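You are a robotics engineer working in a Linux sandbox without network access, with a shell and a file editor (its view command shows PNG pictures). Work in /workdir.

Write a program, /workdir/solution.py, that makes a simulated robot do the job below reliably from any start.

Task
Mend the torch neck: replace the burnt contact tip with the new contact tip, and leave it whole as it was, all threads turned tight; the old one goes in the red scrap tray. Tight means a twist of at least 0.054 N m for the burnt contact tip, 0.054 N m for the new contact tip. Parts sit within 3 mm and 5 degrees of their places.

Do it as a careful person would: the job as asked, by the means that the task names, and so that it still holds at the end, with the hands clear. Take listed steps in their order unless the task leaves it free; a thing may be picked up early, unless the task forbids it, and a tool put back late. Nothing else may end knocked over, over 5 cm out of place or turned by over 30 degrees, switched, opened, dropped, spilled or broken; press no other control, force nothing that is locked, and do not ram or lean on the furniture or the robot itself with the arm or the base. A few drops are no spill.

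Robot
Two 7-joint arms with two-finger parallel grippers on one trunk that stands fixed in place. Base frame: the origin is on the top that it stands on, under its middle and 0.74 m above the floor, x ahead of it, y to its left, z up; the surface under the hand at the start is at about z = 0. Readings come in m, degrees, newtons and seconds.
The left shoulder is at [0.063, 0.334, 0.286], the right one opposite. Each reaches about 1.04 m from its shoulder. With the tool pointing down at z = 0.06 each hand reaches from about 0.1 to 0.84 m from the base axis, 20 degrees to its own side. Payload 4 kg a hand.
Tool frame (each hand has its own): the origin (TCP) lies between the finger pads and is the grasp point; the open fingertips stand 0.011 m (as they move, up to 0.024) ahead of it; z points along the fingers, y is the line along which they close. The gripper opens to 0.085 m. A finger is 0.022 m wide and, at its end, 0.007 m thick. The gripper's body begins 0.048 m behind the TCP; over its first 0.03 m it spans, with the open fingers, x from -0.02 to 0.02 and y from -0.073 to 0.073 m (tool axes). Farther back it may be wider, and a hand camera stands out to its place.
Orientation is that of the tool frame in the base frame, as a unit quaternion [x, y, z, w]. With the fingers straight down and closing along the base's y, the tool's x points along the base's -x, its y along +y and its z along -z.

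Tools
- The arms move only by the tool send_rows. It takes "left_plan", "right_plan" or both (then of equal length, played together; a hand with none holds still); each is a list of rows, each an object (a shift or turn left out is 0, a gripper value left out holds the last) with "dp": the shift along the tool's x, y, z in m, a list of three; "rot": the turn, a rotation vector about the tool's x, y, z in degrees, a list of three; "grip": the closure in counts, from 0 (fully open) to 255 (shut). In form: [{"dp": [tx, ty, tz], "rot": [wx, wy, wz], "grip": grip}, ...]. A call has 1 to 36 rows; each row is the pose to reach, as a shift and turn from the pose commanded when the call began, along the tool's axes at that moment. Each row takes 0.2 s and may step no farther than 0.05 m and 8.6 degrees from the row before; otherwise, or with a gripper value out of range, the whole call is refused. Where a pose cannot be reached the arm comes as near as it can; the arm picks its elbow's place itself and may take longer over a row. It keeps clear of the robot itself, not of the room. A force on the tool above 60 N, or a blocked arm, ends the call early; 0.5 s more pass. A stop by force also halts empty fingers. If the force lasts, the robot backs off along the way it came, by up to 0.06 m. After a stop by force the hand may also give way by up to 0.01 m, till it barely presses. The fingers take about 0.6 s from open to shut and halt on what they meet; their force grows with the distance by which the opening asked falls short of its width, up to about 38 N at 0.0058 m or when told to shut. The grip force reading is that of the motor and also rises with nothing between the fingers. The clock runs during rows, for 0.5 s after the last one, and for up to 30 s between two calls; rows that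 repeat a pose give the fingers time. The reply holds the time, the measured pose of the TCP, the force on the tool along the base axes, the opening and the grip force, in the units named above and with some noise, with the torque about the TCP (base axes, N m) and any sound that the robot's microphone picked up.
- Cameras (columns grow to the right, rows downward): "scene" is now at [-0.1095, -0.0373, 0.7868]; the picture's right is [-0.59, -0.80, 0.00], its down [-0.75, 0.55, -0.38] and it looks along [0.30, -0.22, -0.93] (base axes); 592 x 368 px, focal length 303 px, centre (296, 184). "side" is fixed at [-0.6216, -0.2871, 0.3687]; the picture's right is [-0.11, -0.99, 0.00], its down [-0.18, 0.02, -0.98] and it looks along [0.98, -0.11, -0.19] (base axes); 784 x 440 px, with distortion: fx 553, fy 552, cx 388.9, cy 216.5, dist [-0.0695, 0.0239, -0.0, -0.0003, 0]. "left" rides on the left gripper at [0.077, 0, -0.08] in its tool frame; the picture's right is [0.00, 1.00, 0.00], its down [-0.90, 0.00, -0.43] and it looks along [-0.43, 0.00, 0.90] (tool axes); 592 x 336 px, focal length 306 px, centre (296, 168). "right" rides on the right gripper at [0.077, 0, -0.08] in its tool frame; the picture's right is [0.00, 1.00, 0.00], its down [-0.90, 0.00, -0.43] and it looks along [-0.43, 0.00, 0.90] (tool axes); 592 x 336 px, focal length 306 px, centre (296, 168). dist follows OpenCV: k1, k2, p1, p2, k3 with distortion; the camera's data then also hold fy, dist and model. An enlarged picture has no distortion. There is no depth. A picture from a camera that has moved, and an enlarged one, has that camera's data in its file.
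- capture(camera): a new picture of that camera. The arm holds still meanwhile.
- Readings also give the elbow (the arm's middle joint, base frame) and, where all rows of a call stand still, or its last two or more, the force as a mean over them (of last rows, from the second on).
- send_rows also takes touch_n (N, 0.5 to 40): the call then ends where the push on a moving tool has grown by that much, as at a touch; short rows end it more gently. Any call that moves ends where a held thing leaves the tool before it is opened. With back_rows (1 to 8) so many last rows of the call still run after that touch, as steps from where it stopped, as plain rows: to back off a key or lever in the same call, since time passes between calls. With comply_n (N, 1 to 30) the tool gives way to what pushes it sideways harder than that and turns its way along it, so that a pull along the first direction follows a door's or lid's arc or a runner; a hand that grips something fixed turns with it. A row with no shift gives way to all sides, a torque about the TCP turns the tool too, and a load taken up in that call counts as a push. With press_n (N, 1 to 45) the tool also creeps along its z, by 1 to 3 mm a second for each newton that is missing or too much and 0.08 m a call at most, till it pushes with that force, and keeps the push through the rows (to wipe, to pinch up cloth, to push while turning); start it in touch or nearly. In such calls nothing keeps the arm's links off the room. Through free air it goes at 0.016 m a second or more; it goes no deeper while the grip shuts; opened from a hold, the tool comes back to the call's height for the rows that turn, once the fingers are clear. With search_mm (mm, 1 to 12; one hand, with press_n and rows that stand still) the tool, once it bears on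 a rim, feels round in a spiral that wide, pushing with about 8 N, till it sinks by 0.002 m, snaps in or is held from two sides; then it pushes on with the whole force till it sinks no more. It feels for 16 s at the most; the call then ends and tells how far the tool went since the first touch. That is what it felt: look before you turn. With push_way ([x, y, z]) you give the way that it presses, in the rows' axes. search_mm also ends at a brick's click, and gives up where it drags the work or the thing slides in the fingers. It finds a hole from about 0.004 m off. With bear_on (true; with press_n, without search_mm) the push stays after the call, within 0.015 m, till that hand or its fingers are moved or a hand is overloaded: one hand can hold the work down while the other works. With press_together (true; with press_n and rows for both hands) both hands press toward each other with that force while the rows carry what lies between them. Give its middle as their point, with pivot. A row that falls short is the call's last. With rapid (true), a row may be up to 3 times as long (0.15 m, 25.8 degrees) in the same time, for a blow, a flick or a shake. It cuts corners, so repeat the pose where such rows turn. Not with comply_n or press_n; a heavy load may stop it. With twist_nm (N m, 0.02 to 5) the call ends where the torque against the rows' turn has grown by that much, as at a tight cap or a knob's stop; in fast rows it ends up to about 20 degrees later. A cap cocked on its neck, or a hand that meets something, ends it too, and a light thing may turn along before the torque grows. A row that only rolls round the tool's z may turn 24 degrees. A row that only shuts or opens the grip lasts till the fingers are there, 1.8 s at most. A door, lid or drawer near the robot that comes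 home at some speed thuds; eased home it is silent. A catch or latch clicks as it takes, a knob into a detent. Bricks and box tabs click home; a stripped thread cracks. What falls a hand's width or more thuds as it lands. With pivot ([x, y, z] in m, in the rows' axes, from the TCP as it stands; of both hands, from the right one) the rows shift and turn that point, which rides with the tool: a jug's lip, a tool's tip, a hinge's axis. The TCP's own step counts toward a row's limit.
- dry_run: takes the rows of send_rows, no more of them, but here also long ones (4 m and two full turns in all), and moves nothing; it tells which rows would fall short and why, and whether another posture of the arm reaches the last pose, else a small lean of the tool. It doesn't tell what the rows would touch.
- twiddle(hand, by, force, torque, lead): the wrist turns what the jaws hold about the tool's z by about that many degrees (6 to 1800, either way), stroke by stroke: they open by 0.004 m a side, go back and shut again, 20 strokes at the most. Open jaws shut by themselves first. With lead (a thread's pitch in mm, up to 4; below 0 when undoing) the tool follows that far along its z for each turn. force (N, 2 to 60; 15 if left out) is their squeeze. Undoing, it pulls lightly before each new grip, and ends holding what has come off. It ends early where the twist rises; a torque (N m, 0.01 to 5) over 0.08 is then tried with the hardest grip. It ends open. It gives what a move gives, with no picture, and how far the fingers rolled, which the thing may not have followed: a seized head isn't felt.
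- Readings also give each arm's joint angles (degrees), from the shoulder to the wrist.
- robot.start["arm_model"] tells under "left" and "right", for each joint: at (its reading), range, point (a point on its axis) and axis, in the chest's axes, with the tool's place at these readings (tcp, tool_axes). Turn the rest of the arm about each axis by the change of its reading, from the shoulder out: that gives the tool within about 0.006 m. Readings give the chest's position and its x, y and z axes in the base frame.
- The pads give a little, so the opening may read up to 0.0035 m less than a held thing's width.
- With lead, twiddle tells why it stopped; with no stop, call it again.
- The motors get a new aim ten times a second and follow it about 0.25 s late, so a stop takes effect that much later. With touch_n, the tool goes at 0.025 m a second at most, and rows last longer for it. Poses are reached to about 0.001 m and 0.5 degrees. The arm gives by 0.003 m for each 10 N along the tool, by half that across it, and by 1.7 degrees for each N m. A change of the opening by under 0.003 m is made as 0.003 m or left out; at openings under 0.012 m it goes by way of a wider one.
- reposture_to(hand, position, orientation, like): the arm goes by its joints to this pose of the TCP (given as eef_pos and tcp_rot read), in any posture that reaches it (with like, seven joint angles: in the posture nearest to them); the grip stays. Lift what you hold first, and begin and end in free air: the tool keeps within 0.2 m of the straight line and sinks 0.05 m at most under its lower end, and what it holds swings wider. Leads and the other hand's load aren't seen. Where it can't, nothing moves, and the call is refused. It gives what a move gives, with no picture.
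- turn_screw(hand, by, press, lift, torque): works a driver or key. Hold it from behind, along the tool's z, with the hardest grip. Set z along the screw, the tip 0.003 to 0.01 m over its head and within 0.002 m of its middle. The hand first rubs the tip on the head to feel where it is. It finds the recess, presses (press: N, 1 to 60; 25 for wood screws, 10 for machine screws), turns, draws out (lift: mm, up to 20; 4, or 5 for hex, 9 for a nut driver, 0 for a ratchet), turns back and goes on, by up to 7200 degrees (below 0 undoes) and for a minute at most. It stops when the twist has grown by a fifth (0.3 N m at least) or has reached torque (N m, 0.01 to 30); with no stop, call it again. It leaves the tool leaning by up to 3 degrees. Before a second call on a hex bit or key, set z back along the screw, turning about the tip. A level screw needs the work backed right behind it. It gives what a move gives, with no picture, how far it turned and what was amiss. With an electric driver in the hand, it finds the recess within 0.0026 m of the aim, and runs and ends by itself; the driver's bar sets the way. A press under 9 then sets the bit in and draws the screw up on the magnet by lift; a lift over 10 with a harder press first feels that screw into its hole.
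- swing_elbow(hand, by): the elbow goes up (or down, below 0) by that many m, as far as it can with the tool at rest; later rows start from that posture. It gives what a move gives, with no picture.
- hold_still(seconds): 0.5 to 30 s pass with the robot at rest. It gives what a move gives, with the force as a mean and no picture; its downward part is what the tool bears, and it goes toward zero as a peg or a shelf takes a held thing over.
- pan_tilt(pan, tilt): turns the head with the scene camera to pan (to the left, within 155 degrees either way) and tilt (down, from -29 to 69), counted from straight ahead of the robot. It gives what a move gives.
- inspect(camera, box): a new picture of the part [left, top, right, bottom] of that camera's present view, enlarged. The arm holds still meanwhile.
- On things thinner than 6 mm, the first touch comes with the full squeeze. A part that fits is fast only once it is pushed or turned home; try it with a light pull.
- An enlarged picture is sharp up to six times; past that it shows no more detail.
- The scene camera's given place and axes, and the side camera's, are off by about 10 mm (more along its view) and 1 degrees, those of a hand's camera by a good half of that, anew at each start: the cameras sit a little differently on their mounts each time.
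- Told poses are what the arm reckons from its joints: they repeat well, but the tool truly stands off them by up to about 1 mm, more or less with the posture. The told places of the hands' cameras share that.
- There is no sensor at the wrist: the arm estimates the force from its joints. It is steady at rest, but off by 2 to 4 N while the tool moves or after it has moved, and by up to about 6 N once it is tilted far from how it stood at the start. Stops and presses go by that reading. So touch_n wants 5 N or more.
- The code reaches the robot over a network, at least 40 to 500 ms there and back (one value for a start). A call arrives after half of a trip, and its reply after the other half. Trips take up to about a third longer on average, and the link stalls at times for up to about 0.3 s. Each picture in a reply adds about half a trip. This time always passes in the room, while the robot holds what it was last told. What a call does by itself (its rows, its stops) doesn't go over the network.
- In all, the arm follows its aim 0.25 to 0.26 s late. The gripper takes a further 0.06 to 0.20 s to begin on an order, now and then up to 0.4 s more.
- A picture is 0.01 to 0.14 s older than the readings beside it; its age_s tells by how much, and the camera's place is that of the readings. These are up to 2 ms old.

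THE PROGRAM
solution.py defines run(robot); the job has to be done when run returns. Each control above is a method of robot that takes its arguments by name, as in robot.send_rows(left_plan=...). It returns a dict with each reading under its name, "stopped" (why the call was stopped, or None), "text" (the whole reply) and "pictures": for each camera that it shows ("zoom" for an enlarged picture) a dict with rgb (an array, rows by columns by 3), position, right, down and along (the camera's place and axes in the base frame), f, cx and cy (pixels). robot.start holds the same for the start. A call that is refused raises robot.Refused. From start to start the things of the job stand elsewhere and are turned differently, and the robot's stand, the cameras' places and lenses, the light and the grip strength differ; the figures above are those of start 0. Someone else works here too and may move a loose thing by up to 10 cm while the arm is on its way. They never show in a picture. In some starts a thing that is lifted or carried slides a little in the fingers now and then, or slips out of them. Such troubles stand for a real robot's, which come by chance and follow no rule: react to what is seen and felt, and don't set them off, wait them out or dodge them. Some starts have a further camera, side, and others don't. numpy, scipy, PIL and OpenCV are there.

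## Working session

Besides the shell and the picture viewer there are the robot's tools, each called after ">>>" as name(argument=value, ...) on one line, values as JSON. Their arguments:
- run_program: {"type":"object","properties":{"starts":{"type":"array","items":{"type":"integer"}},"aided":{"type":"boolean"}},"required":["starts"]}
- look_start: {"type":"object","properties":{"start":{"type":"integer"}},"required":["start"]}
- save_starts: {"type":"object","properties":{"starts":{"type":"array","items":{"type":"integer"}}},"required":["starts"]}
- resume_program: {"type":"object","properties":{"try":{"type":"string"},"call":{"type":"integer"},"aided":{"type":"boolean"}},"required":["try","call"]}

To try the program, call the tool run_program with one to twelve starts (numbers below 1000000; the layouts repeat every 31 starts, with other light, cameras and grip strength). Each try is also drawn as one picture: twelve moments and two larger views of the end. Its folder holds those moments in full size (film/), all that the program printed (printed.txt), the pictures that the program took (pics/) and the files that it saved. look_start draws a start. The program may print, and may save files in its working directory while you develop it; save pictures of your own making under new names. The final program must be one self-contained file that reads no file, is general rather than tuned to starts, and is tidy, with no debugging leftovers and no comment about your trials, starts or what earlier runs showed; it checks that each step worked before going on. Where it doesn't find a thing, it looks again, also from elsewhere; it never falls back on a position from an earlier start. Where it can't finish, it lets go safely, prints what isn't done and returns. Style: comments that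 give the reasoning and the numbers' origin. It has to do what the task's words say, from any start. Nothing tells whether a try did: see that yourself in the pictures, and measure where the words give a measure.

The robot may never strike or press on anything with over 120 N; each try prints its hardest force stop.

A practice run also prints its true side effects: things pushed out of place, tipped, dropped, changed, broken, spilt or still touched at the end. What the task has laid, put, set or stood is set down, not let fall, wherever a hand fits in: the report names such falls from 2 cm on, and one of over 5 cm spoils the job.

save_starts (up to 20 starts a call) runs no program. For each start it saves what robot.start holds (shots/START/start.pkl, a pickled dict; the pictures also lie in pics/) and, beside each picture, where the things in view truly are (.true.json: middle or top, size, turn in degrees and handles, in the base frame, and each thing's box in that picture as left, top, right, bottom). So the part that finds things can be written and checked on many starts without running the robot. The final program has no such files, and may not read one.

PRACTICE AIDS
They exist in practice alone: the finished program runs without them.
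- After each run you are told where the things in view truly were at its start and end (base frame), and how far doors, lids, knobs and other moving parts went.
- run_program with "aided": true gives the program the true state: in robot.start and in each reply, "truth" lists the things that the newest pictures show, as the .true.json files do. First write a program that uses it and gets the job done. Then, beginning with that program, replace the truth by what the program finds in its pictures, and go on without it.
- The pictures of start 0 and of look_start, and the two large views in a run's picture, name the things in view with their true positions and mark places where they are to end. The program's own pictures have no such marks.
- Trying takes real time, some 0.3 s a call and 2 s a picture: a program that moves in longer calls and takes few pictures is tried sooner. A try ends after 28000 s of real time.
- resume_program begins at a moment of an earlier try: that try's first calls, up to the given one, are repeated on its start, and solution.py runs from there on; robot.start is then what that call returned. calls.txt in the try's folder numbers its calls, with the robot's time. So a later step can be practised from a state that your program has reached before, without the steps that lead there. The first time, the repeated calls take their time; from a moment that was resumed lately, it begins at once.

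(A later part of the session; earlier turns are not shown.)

```bash
cd /workdir && ls && wc -l src/*.py hooks.py fake.py && cat mk.sh && cat src/0_head.py src/a_geom.py src/b_shapes.py
```

```text
cal.pkl
crop.py
dev.py
ds.py
ed.py
exp.py
fake.py
final.py
hooks.py
last.py
lib0.py
log.txt
mk.sh
mont.py
pics
runs
rv.py
shots
solution.py
src
src_v1
start0
t.py
t10.py
t11.py
t12.py
t13.py
t2.py
t20.py
t21.py
t22.py
t23.py
t3.py
t4.py
t5.py
t6.py
t7.py
t8.py
t9.py
tab.py
things.pkl
tips.pkl
v
vis.py
x1.py
    11 src/0_head.py
   133 src/a_geom.py
   129 src/b_shapes.py
   258 src/c_view.py
   132 src/d_find.py
   168 src/e_arm.py
   109 src/f_hold.py
   114 src/g_bench.py
   231 src/h_hand.py
   234 src/i_scout.py
   365 src/j_job.py
    82 hooks.py
    78 fake.py
  2044 total
cat src/*.py > final.py; if [ "$1" = final ]; then cp final.py solution.py; else cat final.py hooks.py $1 > solution.py; fi; python3 -c "import solution"
import contextlib
import copy
import dataclasses
import functools
import itertools
import re

import cv2
import numpy as np
from scipy.ndimage import distance_transform_edt, map_coordinates
from scipy.spatial.transform import Rotation

UP = np.array([0.0, 0.0, 1.0])


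# ---------------------------------------------------------------- geometry

def unit(v):
    v = np.asarray(v, float)
    return v / np.linalg.norm(v)


def turn(axis, degrees):
    return Rotation.from_rotvec(unit(axis) * np.radians(degrees)).as_matrix()


def level(degrees):
    """The level unit vector with this bearing."""
    return np.array([np.cos(np.radians(degrees)), np.sin(np.radians(degrees)), 0.0])


def bearing(v):
    return np.degrees(np.arctan2(v[1], v[0]))


def wrapped(radians):
    return (radians + np.pi) % (2 * np.pi) - np.pi


def angle_between(a, b):
    return np.degrees(np.arccos(np.clip(unit(a) @ unit(b), -1, 1)))


def frame(z, x):
    """Axes with this z, and with x as near to the given one as can be."""
    z = unit(z)
    x = unit(x - (x @ z) * z)
    return np.column_stack([x, np.cross(z, x), z])


def pointing_down(yaw):
    """Tool axes with the fingers straight down and the hand camera at this bearing."""
    return frame(-UP, level(yaw))


def any_frame(z):
    return frame(z, np.eye(3)[np.argmin(np.abs(z))])


def upright(pose):
    return pose[1][2] > 0.9


def box(x0, x1, y0, y1, z0, z1):
    return np.array([[x, y, z] for x in (x0, x1) for y in (y0, y1) for z in (z0, z1)], float)


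def ring(radius, height, x=0.0, y=0.0, n=32):
    t = np.arange(n) * 2 * np.pi / n
    return np.column_stack([x + radius * np.cos(t), y + radius * np.sin(t), np.full(n, height)])


def lathe(sections):
    """Convex pieces of a turned part, from rows of (height, radius, height, radius)."""
    return [np.vstack([ring(r0, h0), ring(r1, h1)]) for h0, r0, h1, r1 in sections]


def place(points, pose):
    """Points of a thing that stands on the bench at pose = (x, y, yaw)."""
    return points @ turn(UP, pose[2]).T + [pose[0], pose[1], 0.0]


class Solid:
    """A box whose upright edges may be rounded; rounded all the way it is a cylinder."""

    def __init__(self, centre, half, axes=np.eye(3), rounding=0.0):
        self.centre, self.half = np.array(centre, float), np.array(half, float)
        self.axes, self.rounding = axes, rounding

    @staticmethod
    def spanning(x0, x1, y0, y1, z0, z1):
        low, high = np.array([x0, y0, z0]), np.array([x1, y1, z1])
        return Solid((low + high) / 2, np.abs(high - low) / 2)

    @staticmethod
    def rod(start, end, radius):
        span = np.subtract(end, start)
        return Solid(np.add(start, end) / 2, [radius, radius, np.linalg.norm(span) / 2], any_frame(span), radius)

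    def moved(self, shift, axes):
        return Solid(shift + axes @ self.centre, self.half, axes @ self.axes, self.rounding)

    def placed(self, pose):
        return self.moved(np.array([pose[0], pose[1], 0.0]), turn(UP, pose[2]))

    def grown(self, by):
        return Solid(self.centre, self.half + by, self.axes, self.rounding + by * (self.rounding > 0))

    def distance(self, points, overhead=1.0):
        """Signed distance of points; a gap over the top counts `overhead` times."""
        local = (points - self.centre) @ self.axes
        x = np.abs(local[..., 0]) - (self.half[0] - self.rounding)
        y = np.abs(local[..., 1]) - (self.half[1] - self.rounding)
        side = np.hypot(np.maximum(x, 0), np.maximum(y, 0)) + np.minimum(np.maximum(x, y), 0) - self.rounding
        end = np.abs(local[..., 2]) - self.half[2]
        if self.axes[2, 2] > 0.999:
            end = np.where(local[..., 2] > 0, end * overhead, end)
        return np.hypot(np.maximum(side, 0), np.maximum(end, 0)) + np.minimum(np.maximum(side, end), 0)

    def blocks(self, points, eye):
        """Whether the line of sight from the eye to each point passes through it. Round counts as eight-sided."""
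        faces = self.axes @ np.array([[1, 0, 0, 0.707, 0.707], [0, 1, 0, 0.707, -0.707], [0, 0, 1, 0, 0]])
        half = np.append(self.half, [0.707 * (self.half[:2].sum() - 2 * self.rounding) + self.rounding] * 2)
        start, ways = (eye - self.centre) @ faces, (points - eye) @ faces + 1e-12
        first, second = (-half - start) / ways, (half - start) / ways
        enter, leave = np.minimum(first, second).max(-1), np.maximum(first, second).min(-1)
        return (enter < leave) & (enter < 1) & (leave > 0)

    def skin(self, step):
        """Points on the surface, about `step` apart."""
        grids = [np.linspace(-h, h, int(np.ceil(2 * h / step)) + 1) for h in self.half]
        points = np.stack(np.meshgrid(*grids), -1).reshape(-1, 3)
        points = points[(np.abs(points) > self.half - 1e-9).any(1)]
        if self.rounding:
            flat = points[:, :2]
            flat *= np.minimum(1, self.rounding / (np.linalg.norm(flat, axis=1, keepdims=True) + 1e-9))
        return self.centre + points @ self.axes.T


def hidden(points, eye, solids):
    covered = np.zeros(points.shape[:-1], bool)
    for solid in solids:
        covered |= solid.blocks(points, eye)
    return covered


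# ---------------------------------------------------------------- the robot's shape

CAMERA_PLACE = np.array([0.077, 0.0, -0.0805])
CAMERA_PITCH = 25.5
CAMERA_AXES = turn([0, 1, 0], -CAMERA_PITCH) @ turn(UP, 90)
FULL_OPENING = 0.085
PAD_HALF_WIDTH, PAD_LENGTH = 0.011, 0.0375


def fingertip_lead(opening):
    """How far the fingertips stand ahead of the TCP: they swing on 57 mm links, 11 mm open, 24.5 shut."""
    return np.sqrt(0.057 ** 2 - (opening / 2 - 0.0057) ** 2) - 0.0325


def finger_solids(opening):
    tip, inner = fingertip_lead(opening), opening / 2
    link_end = -0.063 - 0.022 * (opening / FULL_OPENING) ** 2
    solids = []
    for side in (1, -1):
        def part(half_x, y0, y1, z0, z1):
            return Solid.spanning(-half_x, half_x, side * y0, side * y1, z0, z1)
        solids += [part(PAD_HALF_WIDTH, inner, inner + 0.007, tip - PAD_LENGTH, tip),
                   part(0.009, inner, inner + 0.0125, tip - 0.042, tip - 0.0065),
                   part(0.0135, inner, inner + 0.031, tip - 0.060, tip - 0.040),
                   part(0.0195, inner - 0.004, inner + 0.011, -0.048, tip - 0.040),
                   part(0.0135, 0.03, max(0.064, inner + 0.031), link_end - 0.006, tip - 0.058)]
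    return solids


HAND_BODY = [Solid.spanning(-0.02, 0.02, -0.043, 0.043, -0.10, -0.048),      # palm
             Solid.rod([0, 0, -0.098], [0, 0, -0.14], 0.039),                # motor housing
             Solid.spanning(-0.055, -0.03, -0.016, 0.016, -0.12, -0.081),    # cable box
             Solid.spanning(0.03, 0.098, -0.016, 0.016, -0.116, -0.077),     # hand camera on its strut
             Solid.spanning(0.0, 0.077, -0.047, 0.047, -0.165, -0.137),      # the wrist's own camera module
             Solid.rod([0, 0, -0.14], [0, 0, -0.29], 0.046)]                 # wrist
WRIST_SETBACK = 0.31
JOINT_MARGIN = 0.12     # rad; kept from the joints' stops, for the corrections that follow a move
JOINT_LEVERS = np.array([0.65, 0.65, 0.45, 0.5, 0.25, 0.33, 0.1])   # from each joint's axis to the hand's far parts
WORKING_RANGE = 0.85    # from the base axis, with the tool pointing down

# The stand carries the head on a pole, whose foot has a plate that juts out ahead.
POLE = [Solid.rod([0, 0, 0], [0, 0, 0.09], 0.052),
        Solid.spanning(-0.095, 0.077, -0.034, 0.034, 0.085, 0.112),
        Solid.rod([0, 0, 0.11], [-0.075, 0, 0.46], 0.024)]
HEAD = [Solid.rod([-0.075, 0, 0.46], [-0.14, 0, 0.76], 0.03), Solid([-0.14, 0, 0.82], [0.1, 0.1, 0.08], rounding=0.1)]


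def pan_toward(point):
    return bearing(point[:2] - HEAD[1].centre[:2])


# ---------------------------------------------------------------- the things of the job
# Sizes (m) were measured in calibrated close-ups. Where things stand is found anew each time.

PLATE = (0.0593, 0.0391, 0.010)     # half length, half width and thickness of the clamp's base plate
SCREWS = [(x, y) for x in (-0.048, 0.048) for y in (-0.028, 0.028)]
CLAMP = [Solid.spanning(-0.06, 0.06, -0.04, 0.04, -0.01, PLATE[2]),
         Solid.spanning(-0.028, 0.028, -0.022, 0.022, 0.0, 0.049),      # the teal block
         Solid.spanning(-0.034, 0.034, -0.007, 0.007, 0.021, 0.036),    # the side bolt, on either end
         Solid.rod([0, 0, 0.045], [0, 0, 0.064], 0.015),
         *[Solid.rod([x, y, 0], [x, y, 0.0127], 0.0052) for x, y in SCREWS]]
NOZZLE_SEAT = 0.064                 # height of the nozzle's lower end when it is home
NECK_TOP = 0.106
NECK = [Solid.rod([0, 0, NOZZLE_SEAT], [0, 0, 0.102], 0.0115), Solid.rod([0, 0, 0.1], [0, 0, NECK_TOP], 0.008)]
TIP_SEAT = 0.098                    # height of a tip's lower end when it is tight
TIP_LOOSE = 0.103                   # and when it only stands in the bore, on its first thread
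PITCH_MM = 1.5

HOLDER = [Solid.spanning(-0.025, 0.025, -0.025, 0.025, -0.01, 0.016),
          Solid.spanning(-0.047, 0.047, -0.0115, 0.0115, -0.01, 0.0045)]

TRAY_HALF, TRAY_HEIGHT, TRAY_FLOOR = (0.06, 0.045), 0.026, 0.004
TRAY = [Solid.spanning(-0.06, 0.06, -0.045, 0.045, -0.01, TRAY_FLOOR),
        *[Solid.spanning(-0.06, 0.06, s * 0.040, s * 0.045, 0, TRAY_HEIGHT) for s in (1, -1)],
        *[Solid.spanning(s * 0.055, s * 0.06, -0.045, 0.045, 0, TRAY_HEIGHT) for s in (1, -1)]]

# The leaflet is a board that leans back at 60 degrees on a prop. Its origin is its lower edge's middle.
BOARD_HALF, BOARD_LENGTH, BOARD_AXES = 0.21, 0.305, turn([1, 0, 0], 60)
LEAFLET = [Solid.spanning(-BOARD_HALF, BOARD_HALF, -0.002, BOARD_LENGTH, -0.04, 0).moved(np.zeros(3), BOARD_AXES),
           Solid.spanning(-BOARD_HALF, BOARD_HALF, 0.09, 0.195, 0, 0.15)]
BENCH = Solid.spanning(-2, 2, -2, 2, -1, 0)


class Part:
    """A turned part. Its frame has the origin at mid length, and z toward the end that is up when fitted.

    It is spotted by the first of its looks and outlined by the second."""

    def __init__(self, name, looks, sections, seat, width=0.0, shank=(0, 0), lying=(0, 0)):
        self.name, self.look, self.seat, self.width = name, looks[0], seat, width
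        self.length = sections[-1][2]
        self.cylinders = [(h0 - self.length / 2, h1 - self.length / 2, r0) for h0, r0, h1, r1 in sections if r0 == r1]
        self.shank = np.array(shank) - self.length / 2      # the stretch that the pads may take
        self.lying_height, self.lying_slope = lying
        self.groups = [(looks[1], [piece - [0, 0, self.length / 2] for piece in lathe(sections)])]
        self.solids = [Solid.rod([0, 0, h0 - self.length / 2], [0, 0, h1 - self.length / 2], max(r0, r1))
                       for h0, r0, h1, r1 in sections]

    def lying(self, point, heading, floor=0.0):
        """Its pose (middle, axis) at rest on its side."""
        slope = np.radians(self.lying_slope)
        return (np.array([point[0], point[1], floor + self.lying_height]),
                np.cos(slope) * level(heading) + np.sin(slope) * UP)

    def standing(self, point, floor=0.0):
        return np.array([point[0], point[1], floor + self.length / 2]), UP

    def outline(self, pose, across):
        axes = frame(pose[1], across)
        return [(look, [pose[0] + piece @ axes.T for piece in pieces]) for look, pieces in self.groups]

    def solids_at(self, pose):
        return [solid.moved(pose[0], any_frame(pose[1])) for solid in self.solids]


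# Pilot, thread, collar, shank and nose. On its side a tip rests on collar and shank, 8 degrees nose down.
TIP_SECTIONS = [(0, 0.00395, 0.0026, 0.00395), (0.0026, 0.0047, 0.0079, 0.0047), (0.0079, 0.00925, 0.0107, 0.00925),
                (0.0107, 0.00612, 0.034, 0.00612), (0.034, 0.00612, 0.042, 0.0034)]
TIP_SIZES = dict(seat=TIP_SEAT, width=0.0123, shank=(0.0107, 0.034), lying=(0.0079, -7.7))
NEW_TIP = Part('new contact tip', ('copper', 'red over green'), TIP_SECTIONS, **TIP_SIZES)
OLD_TIP = Part('burnt contact tip', ('burnt', 'short of red'), TIP_SECTIONS, **TIP_SIZES)
NECK_RING = Part('brass top of the neck', (None, 'green over blue'),
                 [(0, 0.008, 0.0036, 0.008), (0.0036, 0.008, 0.0043, 0.0073)], seat=NECK_TOP - 0.0043)
NOZZLE = Part('nozzle', ('burnt', None), [(0, 0.015, 0.054, 0.015), (0.054, 0.015, 0.078, 0.0101)],
              seat=NOZZLE_SEAT, width=0.030, shank=(0.018, 0.054), lying=(0.015, 0.0))
NOZZLE_MOUTH = np.vstack([ring(0.0101, 0.039), ring(0.0113, 0.033)])
NOZZLE.groups = [(None, []), ('dim', [NOZZLE_MOUTH])]
```

```bash
cd /workdir && cat src/c_view.py src/d_find.py
```

```text
# ---------------------------------------------------------------- pictures

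PLAIN_TINT = (0.18, 0.3)     # the bench's colour ratios in white light


def ramp(value, zero, one):
    return np.clip((value - zero) / (one - zero), 0, 1)


def colour_logs(rgb):
    """Logs of brightness, red over green and green over blue. Shade leaves the last two alone."""
    logs = np.log(rgb + 8)
    return logs.mean(2), logs[..., 0] - logs[..., 1], logs[..., 1] - logs[..., 2]


def bench_tint(picture):
    """The bench's two colour ratios as this camera shows them: the commonest yellowish colour."""
    _, red, yellow = colour_logs(cv2.GaussianBlur(picture['rgb'].astype(np.float32), (0, 0), 1.5))
    tan = (red > 0.03) & (red < 0.45) & (yellow > 0.16)
    return np.array([np.median(red[tan]), np.median(yellow[tan])]) if tan.mean() > 0.03 else None


class View:
    """A picture with its camera. Colours are judged against the bench's, which takes out the colour cast."""

    def __init__(self, picture, tint, position=None):
        self.rgb = cv2.GaussianBlur(picture['rgb'].astype(np.float32), (0, 0), 0.8)
        self.size = np.array(self.rgb.shape[1::-1])
        self.f, self.centre = picture['f'], np.array([picture['cx'], picture['cy']])
        self.position = np.array(picture['position'] if position is None else position, float)
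        self.axes = Rotation.from_matrix(np.column_stack([picture[k] for k in ('right', 'down', 'along')])).as_matrix()
        self.screens, self.maps = [], {}
        light, red, yellow = colour_logs(self.rgb)
        tint = PLAIN_TINT if tint is None else tint
        self.red, self.yellow = red - tint[0], yellow - tint[1]
        self.wood = ramp(np.hypot(self.red, self.yellow), 0.15, 0.08)
        self.light = light - np.median(light[self.wood > 0.5] if self.wood.mean() > 0.02 else light)

    def remounted(self, error):
        """The same picture from a camera that is shifted (m) and turned (rad) in its own axes."""
        other = copy.copy(self)
        other.position = self.position + self.axes @ error[:3]
        other.axes = self.axes @ Rotation.from_rotvec(error[3:]).as_matrix()
        return other

    def project(self, points):
        local = (points - self.position) @ self.axes
        return self.centre + self.f * local[..., :2] / np.maximum(local[..., 2:], 1e-3)

    def on_level(self, pixels, height):
        flat = (pixels - self.centre) / self.f
        rays = flat @ self.axes[:, :2].T + self.axes[:, 2]
        return self.position + rays * (height - self.position[2]) / np.minimum(rays[..., 2:], -1e-3)

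    def scale(self, point):
        """Pixels per metre at this point."""
        return self.f / np.linalg.norm(point - self.position)

    def window(self, point, radius):
        """The box of pixels round a point, of the picture's shape, and no smaller than a sixth of it."""
        half = self.size / 2 * np.clip(2 * radius * self.scale(point) / self.size[1], 1 / 6, 1)
        middle = np.clip(self.project(point), half, self.size - half)
        return [int(round(edge)) for edge in (*(middle - half), *(middle + half))]

    def shows(self, points):
        pixels = self.project(points)
        return ((pixels > 1) & (pixels < self.size - 1)).all(-1) & ~hidden(points, self.position, self.screens)

    def open_sight(self):
        """Which pixels look down to the bench's level past the screens. A border of zeros surrounds it."""
        grid = np.stack(np.meshgrid(*[np.arange(2, n, 4) for n in self.size]), -1)
        clear = np.uint8(~hidden(self.on_level(grid, 0.0), self.position, self.screens))
        return np.pad(cv2.resize(clear, tuple(self.size), interpolation=cv2.INTER_NEAREST), 1)

    def votes(self, look, points, blur):
        """For each point, +1 to -1 for having the look or not, and whether this view has a say."""
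        u, v = np.moveaxis(np.clip(self.project(points) + 1, 0, self.size + 1).astype(int), -1, 0)
        seen = self.open_sight[v, u]
        return np.pad(2 * self.map(look, blur) - 1, 1)[v, u] * seen, seen

    def map(self, look, blur=0):
        """How much each pixel has this look, from 0 to about 1."""
        if (look, blur) not in self.maps:
            self.maps[look, blur] = (cv2.GaussianBlur(self.map(look), (0, 0), blur) if blur
                                     else self.classify(look).astype(np.float32))
        return self.maps[look, blur]

    def classify(self, look):
        """Against the wood's ratios (0, 0; grain +-0.04), grey lies at (-0.18, -0.29), teal at
        (-0.5, -0.35), the tray's red at (0.75, -0.2) and copper near (0.4, 0.15)."""
        light, red, yellow, wood = self.light, self.red, self.yellow, self.wood
        grey = ramp(np.hypot(red + 0.18, yellow + 0.29), 0.17, 0.10)
        return {
            'wood': lambda: wood,
            'not wood': lambda: 1 - wood,
            'teal': lambda: ramp(red, -0.30, -0.40),
            'red': lambda: ramp(red - yellow, 0.45, 0.70) * ramp(yellow, 0.05, -0.05),
            'not red': lambda: 1 - self.map('red'),
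            'near teal': lambda: cv2.dilate(self.map('teal', 1), np.ones([int(0.06 * self.scale(np.zeros(3)))] * 2)),
            'copper': lambda: ramp(red, 0.08, 0.28) * ramp(yellow, -0.12, -0.02),
            'red over green': lambda: (self.rgb[..., 0] - self.rgb[..., 1]) / 100,
            'green over blue': lambda: (self.rgb[..., 1] - self.rgb[..., 2]) / 100,
            'burnt': lambda: ramp(light, -0.4, -0.9) * ramp(red, 0.55, 0.35) * ramp(red, -0.35, -0.2),
            'short of red': lambda: -self.rgb[..., 0] / 100,
            'black': lambda: ramp(light, -0.7, -1.1),
            'pale': lambda: grey * ramp(light, -0.7, -0.4),
            'bright': lambda: np.exp(light),
            'dim': lambda: -np.exp(light),
        }[look]()

    def sample(self, look, pixels):
        """The map's values there; NaN outside the picture. Pixel centres lie at half numbers."""
        flat = (pixels.reshape(-1, 2) - 0.5).T[::-1]
        values = map_coordinates(self.map(look), flat, order=1, cval=np.nan)
        return values.reshape(pixels.shape[:-1])

    def blobs(self, look, height, least, most):
        """Patches of this look whose area (m2) lies in the range: their points on a level at that height."""
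        count, labels, stats, middles = cv2.connectedComponentsWithStats(
            np.uint8(self.map(look, 1) > 0.5) * self.open_sight[1:-1, 1:-1])
        found = []
        for i in range(1, count):
            point = self.on_level(middles[i] + 0.5, height)
            if least < stats[i, cv2.CC_STAT_AREA] / self.scale(point) ** 2 < most:
                found.append(point)
        return found


def match(views, template, poses, blur):
    """How well a standing thing fits at each pose (x, y, yaw), from -1 to 1.

    The template lists points of the thing with the look that they should have. Points that no
    view shows count as nothing, so a half hidden thing is still found."""
    cos, sin = np.cos(np.radians(poses[:, 2:])), np.sin(np.radians(poses[:, 2:]))
    total = np.zeros(len(poses))
    for points, look in template:
        x, y, z = points.T
        there = np.stack([poses[:, :1] + cos * x - sin * y, poses[:, 1:2] + sin * x + cos * y, z + 0 * cos], -1)
        votes, voters = 0, 0
        for view in views:
            pixels = max(1, round(blur * view.scale(np.append(poses[:, :2].mean(0), 0))))
            vote, seen = view.votes(look, there, pixels)
            votes, voters = votes + vote, voters + seen
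        total += (votes / np.maximum(voters, 1)).mean(1)
    return total / len(template)


def search(views, template, poses, step, yaw_step, rounds=3):
    """The best of these poses, refined on ever finer grids, and its score."""
    around = np.stack(np.meshgrid(*[np.arange(-2, 3)] * 3), -1).reshape(-1, 3)
    for _ in range(rounds + 1):
        margin = max(0.7 * step, 0.003)
        scores = np.concatenate([match(views, template(margin), batch, 0.6 * margin)
                                 for batch in np.array_split(poses, len(poses) // 4000 + 1)])
        best = poses[np.argmax(scores)]
        step, yaw_step = step / 2, yaw_step / 2
        poses = best + around * [step, step, yaw_step]
    return best, scores.max()


def pose_grid(middle, reach, step, yaws):
    offsets = np.arange(-reach, reach + step / 2, step)
    return np.stack(np.meshgrid(middle[0] + offsets, middle[1] + offsets, yaws), -1).reshape(-1, 3)


def hull_sides(pixels):
    """The convex outline of these pixels: corner indices, and each side's outward normal."""
    corners = cv2.convexHull(pixels.astype(np.float32), returnPoints=False)[:, 0]
    sides = np.roll(pixels[corners], -1, 0) - pixels[corners]
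    lengths = np.linalg.norm(sides, axis=1) + 1e-9
    normals = sides[:, ::-1] * [1, -1] / lengths[:, None]
    return corners, lengths, normals * np.sign(((pixels[corners] - pixels.mean(0)) * normals).sum())


def outline_samples(view, groups):
    """Points along the visible outlines, each as a blend of two of its piece's points.

    Groups are (look, convex pieces), listed from back to front; the pieces of a group make one
    silhouette, and a group without a look only hides what is behind it."""
    pieces = [(rank, look, points) for rank, (look, group) in enumerate(groups) for points in group]
    pixels = [view.project(points) for _, _, points in pieces]
    hulls = [hull_sides(p) for p in pixels]
    first = np.cumsum([0] + [len(p) for p in pixels])
    for i, (rank, look, points) in enumerate(pieces):
        if look is None:
            continue
        corners, lengths, normals = hulls[i]
        run = np.append(0, np.cumsum(lengths))
        count = int(np.clip(run[-1] / 4, 12, 90))
        along = (np.arange(count) + 0.5) * run[-1] / count
        side = np.searchsorted(run, along) - 1
        share = ((along - run[side]) / lengths[side])[:, None]
        a, b = corners[side], np.roll(corners, -1)[side]
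        spots = (1 - share) * pixels[i][a] + share * pixels[i][b]
        keep = view.shows((1 - share) * points[a] + share * points[b])
        for j, (other_rank, _, _) in enumerate(pieces):
            if j != i and other_rank >= rank:
                other_corners, _, other_normals = hulls[j]
                outside = (spots @ other_normals.T - (pixels[j][other_corners] * other_normals).sum(1)).max(1)
                keep &= outside > (0.3 if other_rank == rank else 2.5)
        if keep.any():
            yield look, spots[keep], normals[side][keep], first[i] + a[keep], first[i] + b[keep], share[keep]


def edge_offsets(view, look, spots, normals, reach):
    """How far out along each normal the look falls off most steeply (pixels); NaN where it doesn't."""
    steps = np.arange(-np.ceil(reach), np.ceil(reach) + 0.1, 0.5)
    line = spots[:, None] + steps[:, None] * normals[:, None]
    span = normals[:, None] * np.clip(reach / 6, 1, 3)
    drop = np.nan_to_num(view.sample(look, line - span) - view.sample(look, line + span))
    best = np.argmax(drop * np.exp(-0.5 * (steps / reach) ** 2), 1).clip(1, len(steps) - 2)
    before, peak, after = (drop[np.arange(len(spots)), best + k] for k in (-1, 0, 1))
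    fine = np.clip(0.25 * (before - after) / np.minimum(before - 2 * peak + after, -1e-6), -0.5, 0.5)
    return np.where((peak > 0.08) & (peak > 0.95 * np.maximum(before, after)), steps[best] + fine, np.nan)


def fit_outlines(scene, guess, spread, reaches):
    """Fits numbers to pictures by the outlines that they predict.

    scene(numbers) gives the views and the groups of pieces. The numbers are held to the guess by
    its spread. Edges are sought within each of the reaches (m) in turn. Returns the numbers and the
    share of the visible outline that lies on an edge."""
    guess, spread = np.array(guess, float), np.array(spread, float)
    numbers, support = guess.copy(), 0.0

    def stacked(values):
        views, groups = scene(values)
        points = np.vstack([piece for _, group in groups for piece in group])
        return [view.project(points) for view in views], points.mean(0)

    for reach in reaches:
        views, groups = scene(numbers)
        pixels, middle = stacked(numbers)
        nudged = [stacked(numbers + 0.01 * step)[0] for step in np.diag(spread)]
        offsets, slopes = [], []
        for k, view in enumerate(views):
            scale = view.scale(middle)
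            rates = np.stack([(moved[k] - pixels[k]) * 100 for moved in nudged], -1)
            for look, spots, normals, a, b, share in outline_samples(view, groups):
                offsets.append(edge_offsets(view, look, spots, normals, max(2.5, reach * scale)) / scale)
                blend = (1 - share[..., None]) * rates[a] + share[..., None] * rates[b]
                slopes.append((blend * normals[..., None]).sum(1) / scale)
        if not offsets:
            return numbers, 0.0
        offsets, slopes = np.concatenate(offsets), np.vstack(slopes)
        found = ~np.isnan(offsets)
        offsets, slopes, step = offsets[found], slopes[found], np.zeros(len(guess))
        for _ in range(6):
            # Cauchy weights drop stray edges. Neighbouring samples err alike, so four count as one.
            weights = 1 / ((reach / 4) ** 2 + (offsets - slopes @ step) ** 2) / 4
            step = np.linalg.solve(slopes.T @ (slopes * weights[:, None]) + np.eye(len(guess)),
                                   slopes.T @ (weights * offsets) - (numbers - guess) / spread)
        numbers = numbers + step * spread
        support = np.sum(np.abs(offsets - slopes @ step) < reach / 2) / max(len(found), 30)
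    return numbers, support


# ---------------------------------------------------------------- finding things

def rectangle(half_x, half_y, height, step):
    """Points round a level rectangle."""
    points = Solid([0, 0, height], [half_x, half_y, 0]).skin(step)
    return points[(np.abs(points[:, :2]) > np.array([half_x, half_y]) - 1e-9).any(1)]


# Each template takes the margin by which its points keep off the thing's edges.

def clamp_template(margin):
    """The leaflet's drawings of the clamp fail on the wood round it."""
    return [(rectangle(PLATE[0] - margin - 0.002, PLATE[1] - margin - 0.002, PLATE[2], 0.012), 'black'),
            (rectangle(0.026 - margin, 0.02 - margin, 0.04, 0.012), 'teal'),
            (rectangle(PLATE[0] + 2 * margin, PLATE[1] + 2 * margin, 0.005, 0.012), 'wood')]


def tray_template(margin):
    return [(rectangle(TRAY_HALF[0] - margin, TRAY_HALF[1] - margin, TRAY_HEIGHT, 0.01), 'red'),
            (rectangle(TRAY_HALF[0] - margin, TRAY_HALF[1] - margin, 0.002, 0.01), 'red'),
            (rectangle(TRAY_HALF[0] + margin, TRAY_HALF[1] + margin, TRAY_HEIGHT, 0.01), 'not red')]


def holder_template(margin):
    """The block is as tan as the bench; its hole and its two steel tabs give it away."""
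    ends = np.array([[x, y, 1] for x in (1, -1) for y in (1, -1)])
    inset = min(margin, 0.005)
    return [(ring(0.005 - min(margin, 0.004), 0.016, n=6), 'black'),
            (np.vstack([ends * [x, 0.0115 - inset, 0.004] for x in (0.034, 0.047 - inset)]), 'not wood'),
            (np.vstack([ring(r, 0.016, n=8) for r in (0.006 + margin, 0.018)]), 'wood'),
            (np.vstack([ends * [0.04, 0.0115 + margin, 0.002], ends * [0.047 + margin, 0.005, 0.002]]), 'wood')]


def leaflet_template(margin):
    """Paper along the rim, wood outside the low edges, and teal drawings, which the floor hasn't."""
    def on_board(xs, ups):
        return np.array([[x, up, 0] for x in xs for up in ups]) @ BOARD_AXES.T
    across, sides = np.linspace(-0.19, 0.19, 12), np.array([1, -1])
    return [(np.vstack([on_board(across, [margin]), on_board(across[::2], [0.1, 0.2, BOARD_LENGTH - 0.02])]), 'not wood'),
            (on_board(sides * (BOARD_HALF - margin), np.linspace(0.02, 0.28, 8)), 'not wood'),
            (on_board(across, [-1.5 * margin]), 'wood'),
            (on_board(sides * (BOARD_HALF + margin), np.linspace(0.0, 0.1, 6)), 'wood'),
            (on_board([-0.14, 0, 0.14], [0.06, 0.18]), 'near teal')]


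def distinct(points, apart):
    kept = []
    for point in points:
        if all(np.linalg.norm(point[:2] - other[:2]) > apart for other in kept):
            kept.append(point)
    return kept


def best_match(views, template, seeds, reach, step, yaws, least):
    """The best pose near any of the seeds, or None if nothing there scores enough."""
    found = [search(views, template, pose_grid(seed, reach, step, yaws), step, yaws[1] - yaws[0])
             for seed in distinct(seeds, reach) if np.hypot(seed[0], seed[1]) < WORKING_RANGE]
    pose, score = max(found, key=lambda f: f[1], default=(None, -1))
    return pose if score > least else None


def find_clamp(views):
    seeds = [seed for view in views for seed in view.blobs('teal', 0.04, 3e-4, 8e-3)]
    return best_match(views, clamp_template, seeds, 0.024, 0.008, np.arange(0, 180, 15), 0.25)


def find_tray(views):
    seeds = [seed for view in views for seed in view.blobs('red', 0.015, 1.5e-3, 2.5e-2)]
    return best_match(views, tray_template, seeds, 0.05, 0.01, np.arange(0, 180, 15), 0.3)


def find_holder(views):
    seeds = [seed for view in views for seed in view.blobs('black', 0.016, 2e-5, 1.3e-4)]
    seeds = np.array(distinct(seeds, 0.004)).reshape(-1, 3)
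    seeds = seeds[match(views, holder_template(0.004)[::2], seeds * [1, 1, 0], 0.001) > 0.2] if len(seeds) else []
    return best_match(views, holder_template, seeds, 0.004, 0.004, np.arange(0, 180, 10), 0.3)


def find_leaflet(views, clamp):
    """It stands within reading range of the work, and faces it."""
    poses = pose_grid(clamp, 0.5, 0.025, np.arange(0, 360, 10))
    to_work = clamp[:2] - poses[:, :2]
    ahead = to_work[:, 0] * np.sin(np.radians(poses[:, 2])) - to_work[:, 1] * np.cos(np.radians(poses[:, 2]))
    pose, score = search(views, leaflet_template, poses[ahead > 0.04], 0.025, 10, rounds=4)
    return pose if score > 0.25 else None


def clamp_outlines(pose, look, nozzle_on):
    """The plate, its screw heads and the nozzle's dark mouth. The first, wide pass uses the black plate alone."""
    fine = look == 'dim'
    groups = [(look, [box(-PLATE[0], PLATE[0], -PLATE[1], PLATE[1], 0, PLATE[2])]),
              ('bright' if fine else None, [ring(0.0052, 0.0127, x, y, 16) for x, y in SCREWS]),
              (None, [box(-0.029, 0.029, -0.023, 0.023, 0.01, 0.05),
                      np.vstack([ring(0.016, 0.05), ring(0.016, 0.12), ring(0.011, 0.136)])])]
    if fine and nozzle_on:
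        groups.append((look, [NOZZLE_MOUTH + (NOZZLE_SEAT + NOZZLE.length / 2) * UP]))
    return [(look, [place(piece, pose) for piece in pieces]) for look, pieces in groups]


def fit_camera_and_clamp(views, clamp):
    """The hand camera's mounting error and the clamp's pose, from views with the hand turned different ways.

    The error turns with the hand and the clamp doesn't, which tells them apart."""
    numbers = np.append(np.zeros(6), clamp)
    spread = [0.004, 0.004, 0.008, 0.007, 0.007, 0.007, 0.01, 0.01, 3]
    for look, reaches in (('black', (0.02, 0.016, 0.012, 0.008, 0.004)), ('dim', (0.006, 0.004, 0.002, 0.001, 0.001))):
        numbers, support = fit_outlines(
            lambda x: ([view.remounted(x[:6]) for view in views], clamp_outlines(x[6:], look, True)),
            numbers, spread, reaches)
    return numbers[:6], numbers[6:], support


def fit_part(views, part, pose, shift, lean, reaches=(0.004, 0.002, 0.001, 0.0006)):
    """A part's pose near the given one, and its support. `shift` (m) and `lean` (degrees) are how far off it may be."""
    axes = any_frame(pose[1])

    def posed(numbers):
        return numbers[:3], unit(axes @ [numbers[3], numbers[4], 1])
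    numbers, support = fit_outlines(lambda x: (views, part.outline(posed(x), axes[:, 0])), [*pose[0], 0, 0],
                                    [*(np.ones(3) * shift), np.radians(lean), np.radians(lean)], reaches)
    return posed(numbers), support


def recognise(view, part, point, floor):
    """The pose of the part that shows round this point: on its side with any heading, or on its end."""
    pixel = view.project(point)
    guesses = [part.lying(view.on_level(pixel, floor + part.lying_height), heading, floor) for heading in range(0, 360, 24)]
    guesses += [part.standing(view.on_level(pixel, floor + share * part.length), floor) for share in (0.5, 1.0)]
    fits = [fit_part([view], part, guess, (0.006, 0.006, 0.002), 10, (0.006, 0.004, 0.002)) for guess in guesses]
    return fit_part([view], part, max(fits, key=lambda fit: fit[1])[0], (0.003, 0.003, 0.002), 5)
```

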